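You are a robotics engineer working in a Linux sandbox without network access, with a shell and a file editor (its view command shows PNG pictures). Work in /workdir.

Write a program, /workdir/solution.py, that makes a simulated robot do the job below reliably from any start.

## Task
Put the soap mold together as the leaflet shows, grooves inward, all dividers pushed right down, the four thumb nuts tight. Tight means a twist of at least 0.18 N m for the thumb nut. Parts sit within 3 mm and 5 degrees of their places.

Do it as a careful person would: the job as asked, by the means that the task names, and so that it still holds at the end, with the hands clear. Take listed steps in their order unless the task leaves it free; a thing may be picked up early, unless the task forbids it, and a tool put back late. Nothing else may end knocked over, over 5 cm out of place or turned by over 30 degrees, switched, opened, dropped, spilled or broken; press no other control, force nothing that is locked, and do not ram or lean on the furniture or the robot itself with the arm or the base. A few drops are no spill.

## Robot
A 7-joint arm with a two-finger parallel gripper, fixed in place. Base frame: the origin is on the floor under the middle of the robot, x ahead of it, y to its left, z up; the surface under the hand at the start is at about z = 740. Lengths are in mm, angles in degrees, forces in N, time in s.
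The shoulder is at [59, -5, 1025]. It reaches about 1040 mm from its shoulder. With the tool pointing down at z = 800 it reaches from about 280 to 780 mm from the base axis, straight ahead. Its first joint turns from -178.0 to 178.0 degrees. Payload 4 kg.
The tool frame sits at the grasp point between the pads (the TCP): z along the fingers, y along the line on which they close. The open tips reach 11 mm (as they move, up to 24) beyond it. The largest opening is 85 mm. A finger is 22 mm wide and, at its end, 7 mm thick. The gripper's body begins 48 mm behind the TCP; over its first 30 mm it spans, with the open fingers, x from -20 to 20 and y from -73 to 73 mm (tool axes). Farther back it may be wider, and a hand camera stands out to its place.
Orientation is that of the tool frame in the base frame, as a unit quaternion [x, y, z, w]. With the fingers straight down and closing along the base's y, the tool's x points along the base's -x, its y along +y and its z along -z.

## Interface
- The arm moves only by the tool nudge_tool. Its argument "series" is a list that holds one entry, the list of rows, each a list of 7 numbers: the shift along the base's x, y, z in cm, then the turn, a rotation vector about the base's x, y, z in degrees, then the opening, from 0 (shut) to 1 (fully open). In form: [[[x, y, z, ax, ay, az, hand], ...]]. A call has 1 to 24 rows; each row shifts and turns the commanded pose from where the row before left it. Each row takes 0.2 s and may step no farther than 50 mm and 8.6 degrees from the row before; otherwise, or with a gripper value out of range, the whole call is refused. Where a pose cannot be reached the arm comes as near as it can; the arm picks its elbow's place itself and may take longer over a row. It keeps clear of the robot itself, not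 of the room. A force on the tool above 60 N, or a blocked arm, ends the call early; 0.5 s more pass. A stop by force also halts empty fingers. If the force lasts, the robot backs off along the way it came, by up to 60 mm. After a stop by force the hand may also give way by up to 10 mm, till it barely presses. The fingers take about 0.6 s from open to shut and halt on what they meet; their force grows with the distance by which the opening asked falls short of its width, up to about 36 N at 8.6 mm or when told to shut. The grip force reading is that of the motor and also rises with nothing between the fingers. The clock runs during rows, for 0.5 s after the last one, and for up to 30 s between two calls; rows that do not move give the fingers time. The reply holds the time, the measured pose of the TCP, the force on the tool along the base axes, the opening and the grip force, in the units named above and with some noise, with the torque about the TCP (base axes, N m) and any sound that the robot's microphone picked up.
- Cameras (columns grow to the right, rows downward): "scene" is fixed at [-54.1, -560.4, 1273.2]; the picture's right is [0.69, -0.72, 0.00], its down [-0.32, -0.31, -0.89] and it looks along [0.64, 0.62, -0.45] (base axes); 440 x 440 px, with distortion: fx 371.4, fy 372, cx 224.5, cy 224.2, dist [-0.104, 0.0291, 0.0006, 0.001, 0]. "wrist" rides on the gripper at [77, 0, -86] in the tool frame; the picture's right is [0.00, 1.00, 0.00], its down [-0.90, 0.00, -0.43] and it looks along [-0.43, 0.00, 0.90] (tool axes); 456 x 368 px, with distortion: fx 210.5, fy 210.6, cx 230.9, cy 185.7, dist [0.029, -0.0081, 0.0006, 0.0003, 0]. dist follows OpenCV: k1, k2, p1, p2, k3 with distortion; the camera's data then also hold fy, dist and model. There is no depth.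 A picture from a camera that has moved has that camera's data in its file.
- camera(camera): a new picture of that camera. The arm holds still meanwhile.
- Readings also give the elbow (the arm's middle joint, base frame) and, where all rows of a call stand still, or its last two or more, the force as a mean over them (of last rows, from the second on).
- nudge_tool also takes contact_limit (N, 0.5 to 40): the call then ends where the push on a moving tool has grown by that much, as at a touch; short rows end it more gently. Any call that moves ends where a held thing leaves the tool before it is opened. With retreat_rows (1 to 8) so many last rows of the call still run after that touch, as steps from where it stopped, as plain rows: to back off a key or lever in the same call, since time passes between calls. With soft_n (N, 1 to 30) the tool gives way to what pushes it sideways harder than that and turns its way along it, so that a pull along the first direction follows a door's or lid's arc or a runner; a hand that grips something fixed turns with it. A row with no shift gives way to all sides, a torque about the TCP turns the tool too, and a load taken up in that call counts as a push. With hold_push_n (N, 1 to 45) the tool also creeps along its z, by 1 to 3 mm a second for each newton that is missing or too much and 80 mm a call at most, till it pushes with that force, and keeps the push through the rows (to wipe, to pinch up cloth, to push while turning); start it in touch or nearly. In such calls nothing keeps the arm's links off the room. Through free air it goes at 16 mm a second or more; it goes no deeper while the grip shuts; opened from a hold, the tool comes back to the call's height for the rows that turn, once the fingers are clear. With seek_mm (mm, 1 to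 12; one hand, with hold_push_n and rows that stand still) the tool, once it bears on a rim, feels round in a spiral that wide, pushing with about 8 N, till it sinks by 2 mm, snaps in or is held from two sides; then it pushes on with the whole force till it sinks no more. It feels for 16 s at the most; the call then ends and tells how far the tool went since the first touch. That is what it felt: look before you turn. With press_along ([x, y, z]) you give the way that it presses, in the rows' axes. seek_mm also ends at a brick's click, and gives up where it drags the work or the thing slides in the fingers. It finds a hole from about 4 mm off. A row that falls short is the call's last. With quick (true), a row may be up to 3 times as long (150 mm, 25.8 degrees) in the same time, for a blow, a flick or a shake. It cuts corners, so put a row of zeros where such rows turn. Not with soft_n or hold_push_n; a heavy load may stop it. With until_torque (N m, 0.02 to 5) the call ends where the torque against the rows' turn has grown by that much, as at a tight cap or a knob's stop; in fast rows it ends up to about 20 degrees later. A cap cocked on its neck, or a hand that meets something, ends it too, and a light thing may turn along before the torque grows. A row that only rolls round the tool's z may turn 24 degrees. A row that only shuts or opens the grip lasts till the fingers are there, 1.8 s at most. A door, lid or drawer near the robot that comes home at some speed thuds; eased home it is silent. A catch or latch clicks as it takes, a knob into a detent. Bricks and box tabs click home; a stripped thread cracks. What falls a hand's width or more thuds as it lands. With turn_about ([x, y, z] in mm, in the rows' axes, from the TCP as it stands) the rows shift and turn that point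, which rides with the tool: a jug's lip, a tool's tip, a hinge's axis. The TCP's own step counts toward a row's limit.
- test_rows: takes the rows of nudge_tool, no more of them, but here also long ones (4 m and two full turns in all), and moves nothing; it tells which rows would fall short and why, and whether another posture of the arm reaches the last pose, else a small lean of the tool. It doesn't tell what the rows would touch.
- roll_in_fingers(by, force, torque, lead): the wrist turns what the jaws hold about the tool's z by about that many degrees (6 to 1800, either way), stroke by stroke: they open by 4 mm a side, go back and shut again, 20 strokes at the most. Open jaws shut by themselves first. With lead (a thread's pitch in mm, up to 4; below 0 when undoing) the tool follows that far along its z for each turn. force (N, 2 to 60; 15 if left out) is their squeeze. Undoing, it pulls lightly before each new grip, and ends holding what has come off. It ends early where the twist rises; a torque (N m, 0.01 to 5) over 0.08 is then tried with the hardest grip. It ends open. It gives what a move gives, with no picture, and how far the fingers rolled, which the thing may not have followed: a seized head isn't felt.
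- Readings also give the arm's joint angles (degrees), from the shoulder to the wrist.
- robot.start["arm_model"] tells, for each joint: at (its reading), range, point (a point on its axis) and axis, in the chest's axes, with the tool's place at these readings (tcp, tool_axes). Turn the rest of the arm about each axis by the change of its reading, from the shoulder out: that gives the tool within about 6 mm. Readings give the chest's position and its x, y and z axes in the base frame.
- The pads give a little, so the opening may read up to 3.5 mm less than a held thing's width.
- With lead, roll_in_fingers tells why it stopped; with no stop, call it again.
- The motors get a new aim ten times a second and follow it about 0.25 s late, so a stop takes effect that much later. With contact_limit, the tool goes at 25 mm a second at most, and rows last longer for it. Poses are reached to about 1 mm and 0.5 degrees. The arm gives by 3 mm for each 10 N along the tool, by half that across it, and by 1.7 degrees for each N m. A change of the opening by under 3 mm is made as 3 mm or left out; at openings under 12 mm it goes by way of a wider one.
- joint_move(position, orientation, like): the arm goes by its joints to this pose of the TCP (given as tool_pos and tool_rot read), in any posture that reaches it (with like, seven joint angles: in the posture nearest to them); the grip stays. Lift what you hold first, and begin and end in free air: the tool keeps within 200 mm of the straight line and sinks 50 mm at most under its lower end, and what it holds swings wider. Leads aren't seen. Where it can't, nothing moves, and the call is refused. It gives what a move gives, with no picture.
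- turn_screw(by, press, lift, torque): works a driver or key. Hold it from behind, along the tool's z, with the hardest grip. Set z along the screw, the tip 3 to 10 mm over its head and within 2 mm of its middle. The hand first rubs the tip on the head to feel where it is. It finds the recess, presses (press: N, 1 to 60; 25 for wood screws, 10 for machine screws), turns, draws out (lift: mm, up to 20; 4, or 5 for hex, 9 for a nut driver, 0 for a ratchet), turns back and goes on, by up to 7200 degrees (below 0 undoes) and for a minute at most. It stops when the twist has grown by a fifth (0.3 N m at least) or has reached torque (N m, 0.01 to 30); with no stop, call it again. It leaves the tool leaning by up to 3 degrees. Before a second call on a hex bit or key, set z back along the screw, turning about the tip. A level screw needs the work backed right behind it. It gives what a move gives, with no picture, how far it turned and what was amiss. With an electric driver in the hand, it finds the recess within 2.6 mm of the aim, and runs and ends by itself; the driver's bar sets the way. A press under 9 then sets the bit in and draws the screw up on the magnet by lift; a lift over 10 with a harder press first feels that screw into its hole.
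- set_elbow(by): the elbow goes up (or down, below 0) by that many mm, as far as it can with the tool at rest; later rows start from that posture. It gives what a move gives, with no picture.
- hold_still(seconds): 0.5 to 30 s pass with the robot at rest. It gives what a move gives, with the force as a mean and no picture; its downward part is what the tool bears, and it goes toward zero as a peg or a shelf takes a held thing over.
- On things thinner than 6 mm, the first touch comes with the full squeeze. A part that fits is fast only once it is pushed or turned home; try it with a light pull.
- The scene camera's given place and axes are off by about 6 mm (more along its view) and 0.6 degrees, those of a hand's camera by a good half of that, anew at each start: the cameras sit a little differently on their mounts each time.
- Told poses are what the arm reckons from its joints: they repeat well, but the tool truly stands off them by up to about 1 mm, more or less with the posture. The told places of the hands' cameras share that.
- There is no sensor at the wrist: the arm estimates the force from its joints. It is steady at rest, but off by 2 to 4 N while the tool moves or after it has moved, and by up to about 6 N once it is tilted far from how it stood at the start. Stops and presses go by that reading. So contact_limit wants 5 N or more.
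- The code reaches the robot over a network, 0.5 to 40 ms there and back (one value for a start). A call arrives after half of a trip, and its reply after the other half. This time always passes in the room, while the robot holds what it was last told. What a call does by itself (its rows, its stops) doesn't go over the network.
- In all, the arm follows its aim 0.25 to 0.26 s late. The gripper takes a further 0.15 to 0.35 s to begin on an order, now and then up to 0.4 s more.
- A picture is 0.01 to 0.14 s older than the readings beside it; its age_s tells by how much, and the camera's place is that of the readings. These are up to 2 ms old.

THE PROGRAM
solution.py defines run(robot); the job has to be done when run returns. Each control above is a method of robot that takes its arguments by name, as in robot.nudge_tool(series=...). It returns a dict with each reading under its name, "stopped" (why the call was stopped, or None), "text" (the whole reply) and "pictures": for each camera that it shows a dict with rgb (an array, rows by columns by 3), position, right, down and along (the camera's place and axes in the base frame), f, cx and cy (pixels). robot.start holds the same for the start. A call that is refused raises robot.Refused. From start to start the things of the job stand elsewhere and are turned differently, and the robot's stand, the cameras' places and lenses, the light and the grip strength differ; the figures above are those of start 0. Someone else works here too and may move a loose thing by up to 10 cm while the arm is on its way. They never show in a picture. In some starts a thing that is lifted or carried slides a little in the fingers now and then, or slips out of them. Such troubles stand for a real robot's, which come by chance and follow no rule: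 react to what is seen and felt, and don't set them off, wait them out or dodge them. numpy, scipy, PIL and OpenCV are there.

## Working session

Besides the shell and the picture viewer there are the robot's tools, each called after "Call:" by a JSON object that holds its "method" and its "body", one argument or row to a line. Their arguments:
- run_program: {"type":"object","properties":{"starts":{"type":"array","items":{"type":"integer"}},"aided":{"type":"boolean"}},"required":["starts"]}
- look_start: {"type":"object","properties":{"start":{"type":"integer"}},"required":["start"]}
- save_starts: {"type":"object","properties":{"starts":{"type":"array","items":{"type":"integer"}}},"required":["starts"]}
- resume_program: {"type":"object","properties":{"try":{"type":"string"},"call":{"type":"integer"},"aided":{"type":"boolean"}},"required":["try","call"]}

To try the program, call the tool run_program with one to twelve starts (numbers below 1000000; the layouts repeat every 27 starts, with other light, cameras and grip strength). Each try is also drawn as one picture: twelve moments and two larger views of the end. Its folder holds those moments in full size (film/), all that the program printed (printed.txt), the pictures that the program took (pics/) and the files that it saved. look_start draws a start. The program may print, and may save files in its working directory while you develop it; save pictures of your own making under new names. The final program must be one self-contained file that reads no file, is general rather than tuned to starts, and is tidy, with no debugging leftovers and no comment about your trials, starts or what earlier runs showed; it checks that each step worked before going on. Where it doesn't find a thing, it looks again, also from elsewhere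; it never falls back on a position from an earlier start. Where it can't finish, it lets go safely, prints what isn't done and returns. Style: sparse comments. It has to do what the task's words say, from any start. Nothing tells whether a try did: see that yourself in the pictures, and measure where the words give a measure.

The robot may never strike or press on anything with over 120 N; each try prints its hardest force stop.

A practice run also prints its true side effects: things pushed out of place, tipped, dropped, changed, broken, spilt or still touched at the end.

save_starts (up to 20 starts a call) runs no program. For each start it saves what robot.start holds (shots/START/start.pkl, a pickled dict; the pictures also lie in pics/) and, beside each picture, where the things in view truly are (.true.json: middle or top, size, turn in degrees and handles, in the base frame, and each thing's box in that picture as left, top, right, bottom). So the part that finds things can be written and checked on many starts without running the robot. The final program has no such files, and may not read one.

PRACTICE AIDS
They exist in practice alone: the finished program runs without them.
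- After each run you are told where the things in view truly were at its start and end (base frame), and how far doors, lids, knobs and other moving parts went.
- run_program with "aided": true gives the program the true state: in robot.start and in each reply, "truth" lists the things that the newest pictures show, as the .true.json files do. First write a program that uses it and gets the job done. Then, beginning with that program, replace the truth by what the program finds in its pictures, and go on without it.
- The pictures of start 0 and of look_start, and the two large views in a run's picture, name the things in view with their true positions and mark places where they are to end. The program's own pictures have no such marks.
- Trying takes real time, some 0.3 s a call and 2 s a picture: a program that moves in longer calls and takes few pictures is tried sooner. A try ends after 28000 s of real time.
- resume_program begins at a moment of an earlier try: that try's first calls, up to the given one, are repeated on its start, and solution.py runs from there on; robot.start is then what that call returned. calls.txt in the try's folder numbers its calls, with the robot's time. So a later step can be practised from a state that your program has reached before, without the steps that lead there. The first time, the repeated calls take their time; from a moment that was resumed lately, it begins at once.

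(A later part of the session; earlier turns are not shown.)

```bash
cd /workdir && ls && wc -l src/*.py
```

```text
__pycache__
dev
pics
runs
shots
solution.py
src
src_013
src_014
src_017
src_019
src_020
src_021
src_023
src_024
src_031
src_033
src_037
src_038
src_039
src_AB
start0
v
    69 src/00_head.py
   148 src/10_shapes.py
   194 src/20_vision.py
   360 src/30_search.py
   153 src/40_arm.py
   143 src/45_grasp.py
  1142 src/50_job.py
  2209 total
```

```bash
cd /workdir && cat src/00_head.py src/10_shapes.py src/20_vision.py
```

```text
"""Assembles the soap mold: sides, ends, long dividers, cross dividers, battens, thumb nuts.

Parts are found with the wrist camera by fitting their edge models. Lengths are in mm, angles in
degrees, poses are 4 x 4 matrices in the base frame.
"""
from collections import Counter, namedtuple
from contextlib import suppress
from copy import copy
from itertools import islice, product

import cv2
import numpy as np
from numpy.linalg import inv
from scipy.ndimage import gaussian_filter1d
from scipy.optimize import linprog
from scipy.spatial.transform import Rotation

X, Y, Z = np.eye(3)


def turn(vector):
    return Rotation.from_rotvec(np.asarray(vector, float), degrees=True).as_matrix()


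def rotvec(R):
    return Rotation.from_matrix(R[:3, :3]).as_rotvec(degrees=True)


def pose(p=(0, 0, 0), R=np.eye(3)):
    T = np.eye(4)
    T[:3, :3], T[:3, 3] = R, p
    return T


def flat(x, y, z, yaw=0.0):
    return pose((x, y, z), turn(Z * yaw))


def apply(T, points):
    return np.asarray(points, float) @ T[:3, :3].T + T[:3, 3]


def shifted(T, by):
    return pose(T[:3, 3] + by, T[:3, :3])


def heading(v):
    return float(np.degrees(np.arctan2(v[1], v[0])))


def yaw_of(T):
    return heading(T[:3, 0])


def tilt_of(T):
    return float(np.degrees(np.arccos(np.clip(T[2, 2], -1, 1))))


def wrap(angle):
    return (angle + 180) % 360 - 180


def norm(v):
    return float(np.linalg.norm(v))


def unit(v):
    return v / np.maximum(np.linalg.norm(v, axis=-1, keepdims=True), 1e-9)


# ---------------------------------------------------------------- shapes
# A part's origin is the middle of its underside; x runs along it and its grooves face +y.

TABLE_Z, BOARD_Z = 740.0, 749.0
BASE_H, WALL_H, BATTEN_H, NUT_H, RAIL_H = 18.0, 45.0, 10.0, 15.0, 14.0
STUD_X, STUD_Y, STUD_TOP = 129.5, 92.0, 88.0
STUD_STEPS = np.array([STUD_TOP, 69.0])
END_X, LONG_Y, CROSS_X = 115.3, 28.0, 56.0
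HOLE_R, NUT_R, COLLAR_R, COLLAR_H = 4.0, 13.7, 7.8, 4.2
LINER = (220.4, 164.4)
STUDS = [(sx * STUD_X, sy * STUD_Y) for sx in (-1, 1) for sy in (-1, 1)]


class Shape:
    """Points on a part's edges with their directions, and boxes that stand for its bulk."""

    def __init__(self, name, length, width, height):
        self.name, self.length, self.width, self.height = name, length, width, height
        self.points, self.tangents = np.zeros((0, 3)), np.zeros((0, 3))
        self.boxes, self.barrels, self.notches = np.zeros((0, 2, 3)), [], []

    def add(self, points, tangents):
        self.points = np.vstack([self.points, points])
        self.tangents = np.vstack([self.tangents, tangents])

    def line(self, a, b):
        a, b = np.array(a, float), np.array(b, float)
        size = norm(b - a)
        count = max(2, int(size / 2 if size < 12 else 3 + size / 5))
        margin = min(1.5, 0.35 * size) / size
        self.add(a + np.linspace(margin, 1 - margin, count)[:, None] * (b - a),
                 np.tile((b - a) / size, (count, 1)))

    def loop(self, corners, z):
        for a, b in zip(corners, corners[1:] + corners[:1]):
            self.line((*a, z), (*b, z))

    def circle(self, x, y, z, radius, count):
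        a = np.arange(count) * 2 * np.pi / count
        self.add(np.c_[x + radius * np.cos(a), y + radius * np.sin(a), 0 * a + z],
                 np.c_[-np.sin(a), np.cos(a), 0 * a])

    def prism(self, corners, height):
        self.loop(corners, height)
        self.loop(corners, 0.0)
        for c in corners:
            self.line((*c, 0), (*c, height))

    def box(self, x0, x1, y0, y1, z0, z1):
        self.boxes = np.r_[self.boxes, [[[x0, y0, z0], [x1, y1, z1]]]]


def rectangle(length, width):
    x, y = length / 2, width / 2
    return [(-x, -y), (x, -y), (x, y), (-x, y)]


def spans(length, gaps, gap):
    cuts = [-length / 2] + [g + s * gap / 2 for g in gaps for s in (-1, 1)] + [length / 2]
    return list(zip(cuts[::2], cuts[1::2]))


def grooved_board(name, length, width, at, groove, depth, holes=()):
    s, y = Shape(name, length, width, WALL_H), width / 2
    corners = rectangle(length, width)[:3]
    for g in (at, -at):
        corners += [(g + groove / 2, y), (g + groove / 2, y - depth),
                    (g - groove / 2, y - depth), (g - groove / 2, y)]
        s.notches.append([(g + k * (groove / 2 + 3.5), y - depth / 2 + 0.2, WALL_H + 0.3) for k in (0, -1, 1)])
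    s.prism(corners + [(-length / 2, y)], WALL_H)
    s.box(-length / 2, length / 2, -y, y - depth, 0, WALL_H)
    for a, b in spans(length, (-at, at), groove):
        s.box(a, b, -y, y, 0, WALL_H)
    for x in holes:
        s.circle(x, 0, WALL_H, HOLE_R, 16)
    return s


def divider(name, length, slots, upward, slot=4.6, width=4.0):
    s, y, half = Shape(name, length, width, WALL_H), width / 2, WALL_H / 2
    cut, whole = (WALL_H, 0.0) if upward else (0.0, WALL_H)
    s.loop(rectangle(length, width), whole)
    s.box(-length / 2, length / 2, -y, y, min(whole, half), max(whole, half))
    for a, b in spans(length, slots, slot):
        corners = [(a, -y), (b, -y), (b, y), (a, y)]
        s.loop(corners, cut)
        s.box(a, b, -y, y, 0, WALL_H)
        for c in corners:
            s.line((*c, cut), (*c, whole if abs(c[0]) == length / 2 else half))
    return s


def slab(name, length, width, height):
    s = Shape(name, length, width, height)
    s.prism(rectangle(length, width), height)
    s.box(-length / 2, length / 2, -width / 2, width / 2, 0, height)
    return s


def batten_shape():
    s = slab('batten', 204.0, 34.0, BATTEN_H)
    for x in (-STUD_Y, STUD_Y):
        s.circle(x, 0, BATTEN_H, HOLE_R, 16)
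    return s


def base_shape():
    s = slab('base', 300.0, 204.0, BASE_H)
    s.loop(rectangle(*LINER), BASE_H + 0.2)
    s.barrels = [(x, y, 3.0, STUD_TOP - 24, STUD_TOP - 3) for x, y in STUDS]
    return s


def nut_shape(hole=3.0):
    s = Shape('nut', 2 * NUT_R, 2 * NUT_R, NUT_H)
    for z, radius in ((0, hole), (0, COLLAR_R), (COLLAR_H, COLLAR_R), (COLLAR_H, NUT_R), (NUT_H, NUT_R), (NUT_H, hole)):
        s.circle(0, 0, z, radius, 6 + int(2 * radius))
    s.barrels = [(0, 0, NUT_R, COLLAR_H + 1.5, NUT_H - 1.5)]
    for a in np.radians([15, 30, 45, 60, 75]):
        for radius, z0, z1 in ((COLLAR_R, 0, COLLAR_H + 0.2), (NUT_R, COLLAR_H, NUT_H)):
            s.box(-radius * np.cos(a), radius * np.cos(a), -radius * np.sin(a), radius * np.sin(a), z0, z1)
    return s


def blocks(name, boxes):
    s = Shape(name, 0, 0, 0)
    for x0, x1, y0, y1, z0, z1 in boxes:
        s.box(x0, x1, y0, y1, z0, z1)
        s.loop([(x0, y0), (x1, y0), (x1, y1), (x0, y1)], z1)
    return s


# in the frame of the board's top, whose y points away from the robot
BOARD = blocks('board', [(-440, 440, -170, 170, TABLE_Z - BOARD_Z, 0)])
RACKS = blocks('racks', [(x0, x1, s * y - 8, s * y + 8, 0, RAIL_H)
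                         for x0, x1, y in ((180, 372, 68), (-375, -290, 60)) for s in (-1, 1)])
RACK_SLOTS = {'end': (-355, -310), 'long divider': (200, 238), 'cross divider': (276, 314, 352)}
TABLE_AREA = (-560, -222, 600, 195)
POSTS = blocks('studs', [(x - 3, x + 3, y - 3, y + 3, 0, STUD_TOP) for x, y in STUDS])
BASE = base_shape()
SIDE = grooved_board('side', 300.0, 20.0, END_X, 11.2, 5.0, (-STUD_X, STUD_X))
END = grooved_board('end', 173.0, 10.0, LONG_Y, 5.0, 3.5)
LONG = divider('long divider', 226.0, (-CROSS_X, 0, CROSS_X), True)
CROSS = divider('cross divider', 162.0, (-LONG_Y, LONG_Y), False)
BATTEN = batten_shape()
NUT = nut_shape()


# ---------------------------------------------------------------- edge fitting

VIEW_ERROR = np.array([0.3, 0.3, 0.3, 0.05, 0.05, 0.05])
FIXED = np.zeros(6)


def tip_length(opening):
    """How far the fingertips reach beyond the TCP at this opening."""
    return float(np.interp(opening, [0, 20, 40, 60, 85], [24.3, 23.6, 21.8, 18.4, 11.0]))


def gripper_shape(opening):
    s, y, tip = Shape('gripper', 0, 0, 0), opening / 2, tip_length(opening)
    for side in (-1, 1):
        s.box(-13.5, 13.5, *sorted((side * (y - 1.5), side * (y + 11))), -50, tip + 2)
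        s.box(-13.5, 13.5, *sorted((side * (y - 1.5), side * (y + 19))), -50, tip - 12)
        s.box(-22, 22, *sorted((side * (y - 6), side * 85)), -100, tip - 36)
    s.box(-22, 22, -55, 55, -120, -46)
    return s


class Part:
    def __init__(self, shape, T):
        self.shape, self.T = shape, T
        self.support, self.seen, self.merit, self.slack = 0.0, 0, 0.0, FIXED


class View:
    """A wrist picture, taken with the hand at `hand` and the camera at `mount` on the hand."""

    def __init__(self, picture, hand, opening, mount):
        self.hand, self.mount, self.carried = hand, mount, []
        self.focal = np.array([picture['f'], picture.get('fy', picture['f'])])
        self.centre = np.array([picture['cx'], picture['cy']])
        self.dist = np.array(picture.get('dist', np.zeros(5)), float)
        self.rgb = np.asarray(picture['rgb'], np.float32)
        self.gripper = gripper_shape(opening)
        self.soft = cv2.GaussianBlur(self.rgb, (3, 3), 0.6)
        self.novel = np.ones(self.rgb.shape[:2], np.float32)

    @property
    def eye(self):
        return self.hand @ self.mount

    def project(self, points):
        """Pixels of these points, and which of them lie in the picture."""
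        c = apply(inv(self.eye), points)
        depth = np.maximum(c[..., 2], 1.0)
        x, y = np.clip(c[..., 0] / depth, -1.5, 1.5), np.clip(c[..., 1] / depth, -1.5, 1.5)
        k1, k2, p1, p2, k3 = self.dist
        r = x * x + y * y
        g = 1 + r * (k1 + r * (k2 + r * k3))
        uv = np.stack([x * g + 2 * p1 * x * y + p2 * (r + 2 * x * x),
                       y * g + p1 * (r + 2 * y * y) + 2 * p2 * x * y], -1) * self.focal + self.centre
        size = np.array(self.rgb.shape[1::-1])
        return uv, (c[..., 2] > 25) & (uv > 4).all(-1) & (uv < size - 5).all(-1)

    def hidden(self, points, parts):
        eye, out = self.eye[:3, 3], np.zeros(len(points), bool)
        if not len(points):
            return out
        for shape, T in [(p.shape, p.T) for p in parts + self.carried] + [(self.gripper, self.hand)]:
            start, ends = (eye - T[:3, 3]) @ T[:3, :3], (points - T[:3, 3]) @ T[:3, :3]
            low, high = shape.boxes[:, 0] + 0.1, shape.boxes[:, 1] - 0.1
            if ((np.maximum(start, ends.max(0)) < low.min(0)) | (np.minimum(start, ends.min(0)) > high.max(0))).any():
                continue
            ray = (ends - start + 1e-9).T[:, None]
            a, b = (low - start).T[..., None] / ray, (high - start).T[..., None] / ray
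            enter, leave = np.minimum(a, b).max(0), np.maximum(a, b).min(0)
            out |= ((enter < leave) & (enter < 1) & (leave > 0)).any(0)
        return out

    def colours(self, points, parts):
        """The colours at those of the points that are in sight."""
        uv, seen = self.project(points)
        u, v = np.round(uv[seen & ~self.hidden(points, parts)]).astype(int).T
        return self.soft[v, u]

    def outline(self, part, scene):
        """The part's visible edge points: own coordinates, directions, pixels and pixel normals."""
        s, eye = part.shape, apply(inv(part.T), self.eye[:3, 3])
        points, tangents = [s.points], [s.tangents]
        for x, y, radius, z0, z1 in s.barrels:
            across = np.cross(unit(np.array([x - eye[0], y - eye[1], 0])), Z) * radius
            axis = np.linspace((x, y, z0), (x, y, z1), 6)
            points += [axis - across, axis + across]
            tangents += [np.tile(Z, (12, 1))]
        points, tangents = np.vstack(points), np.vstack(tangents)
        world = apply(part.T, points)
        uv, keep = self.project(world)
        keep[keep] = ~self.hidden(world[keep], [part] + [p for p in scene if p is not part])
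        points, tangents, uv = points[keep], tangents[keep], uv[keep]
        along = self.project(apply(part.T, points + 0.2 * tangents))[0] - uv
        keep = np.linalg.norm(along, axis=1) > 0.03
        return points[keep], tangents[keep], uv[keep], unit(along[keep])[:, ::-1] * [1, -1]

    def explain(self, scene):
        """Marks the pixels whose edges belong to these parts."""
        self.novel = np.ones_like(self.novel)
        for part in scene:
            for uv, normal in zip(*self.outline(part, scene)[2:]):
                ends = np.round(uv + np.outer((-2, 2), (normal[1], -normal[0]))).astype(np.int32)
                cv2.polylines(self.novel, [ends], False, 0, 5)

    def edges(self, uv, normal, reach):
        """Offset and relative strength of the colour edge nearest to each pixel along its normal."""
        steps = np.arange(-reach - 2, reach + 2.01, 0.5)
        along = normal[:, ::-1] * [-1, 1]
        profile = 0
        for side in (-1, 0, 1):
            at = (uv + side * along)[:, None] + normal[:, None] * steps[:, None]
            profile = profile + cv2.remap(self.rgb, at.astype(np.float32), None, cv2.INTER_CUBIC,
                                          borderMode=cv2.BORDER_REPLICATE) / 3
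        slope = 2 * np.linalg.norm(gaussian_filter1d(profile, 1.3, axis=1, order=1, mode='nearest'), axis=2)
        peak = (slope >= np.roll(slope, 1, 1)) & (slope > np.roll(slope, -1, 1)) & (np.abs(steps) <= reach)
        merit = np.minimum(slope, 30) * peak * np.exp(-(steps / reach) ** 2)
        i, k = np.clip(merit.argmax(1), 1, len(steps) - 2), np.arange(len(uv))
        a, b, c = slope[k, i - 1], slope[k, i], slope[k, i + 1]
        offset = steps[i] + 0.25 * np.clip((a - c) / np.minimum(a - 2 * b + c, -1e-6), -1, 1)
        return offset, b * peak[k, i] / (3 + 0.02 * profile[k, i].mean(1))


def crowded(uv, normal):
    """Edge points that lie too near to a parallel edge to be told from it."""
    d = uv[:, None] - uv[None]
    across = np.abs((d * normal[:, None]).sum(2))
    return ((across > 0.5) & (across < 2.8) & ((d ** 2).sum(2) < 36) & (np.abs(normal @ normal.T) > 0.98)).any(1)


def twist(x):
    return pose(x[:3], turn(x[3:]))


def untwist(T):
    return np.r_[T[:3, 3], rotvec(T)]


def lever(gradient, points):
    return np.c_[gradient, np.radians(np.cross(points, gradient))]


def fit(views, parts, slack, scene=(), reaches=(6, 4, 2.5, 2, 1.5, 1.5), view_error=VIEW_ERROR, mount_error=FIXED):
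    """Moves the parts (and the views, a little) until the model edges lie on the pictures' edges.

    slack holds the deviations to expect of a part along and about its own axes. With mount_error
    the camera's mount, which all views share, is corrected as well.
    """
    scene = list(parts) + [p for p in scene if p not in parts]
    n, m = len(parts), len(views)
    sigma = np.r_[np.broadcast_to(slack, (n, 6)).ravel(), np.tile(view_error, m), mount_error] + 1e-4
    first, told, mount = [p.T for p in parts], [v.hand for v in views], views[0].mount
    told_mount = mount.copy()
    for reach in reaches:
        found = []
        for j, view in enumerate(views):
            for i, part in enumerate(parts):
                points, tangents, uv, normal = view.outline(part, scene)
                if len(points):
                    offset, strength = view.edges(uv, normal, reach)
                    found.append((i, j, points, np.abs(tangents).argmax(1), normal, uv + normal * offset[:, None],
                                  np.where(crowded(uv, normal), 0.1, 1), strength))
        for _ in range(3):
            state = np.concatenate([untwist(inv(a) @ p.T) for a, p in zip(first, parts)]
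                                   + [untwist(inv(a) @ v.hand) for a, v in zip(told, views)]
                                   + [untwist(inv(told_mount) @ mount)])
            H, g = np.diag(sigma ** -2), state / sigma ** 2
            seen, good = np.zeros((n, 3)), np.zeros((n, 3))
            for i, j, points, axis, normal, edge, weight, strength in found:
                view, T = views[j], parts[i].T
                world = apply(T, points)
                miss = ((view.project(world)[0] - edge) * normal).sum(1)
                c = apply(inv(view.eye), world)
                slope = np.c_[normal, -(normal * c[:, :2]).sum(1) / c[:, 2]] * view.focal[0] / c[:, 2:]
                out = slope @ view.eye[:3, :3].T
                J = np.c_[lever(out @ T[:3, :3], points),
                          -lever(out @ view.hand[:3, :3], apply(inv(view.hand), world)), -lever(slope, c)]
                w = weight * np.clip(strength - 0.6, 0, 1.5) / (1 + (miss / max(0.3, reach / 4)) ** 2) ** 2 / 0.24
                at = np.r_[6 * i:6 * i + 6, 6 * (n + j):6 * (n + j) + 6, 6 * (n + m):6 * (n + m) + 6]
                H[np.ix_(at, at)] += J.T @ (J * w[:, None])
                g[at] += J.T @ (w * miss)
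                seen[i] += np.bincount(axis, weight, 3)
                good[i] += np.bincount(axis, weight * (np.abs(miss) < 0.75) * (strength > 0.8), 3)
            step = -np.linalg.solve(H, g).reshape(-1, 6)
            mount[:] = mount @ twist(step[-1])
            for part, x in zip(parts, step):
                part.T = part.T @ twist(x)
            for view, x in zip(views, step[n:]):
                view.hand = view.hand @ twist(x)
    for i, part in enumerate(parts):
        share = np.sqrt(seen[i]) + 1e-6
        part.seen = int(seen[i].sum())
        part.support = float((good[i] / share).sum() / share.sum())
```

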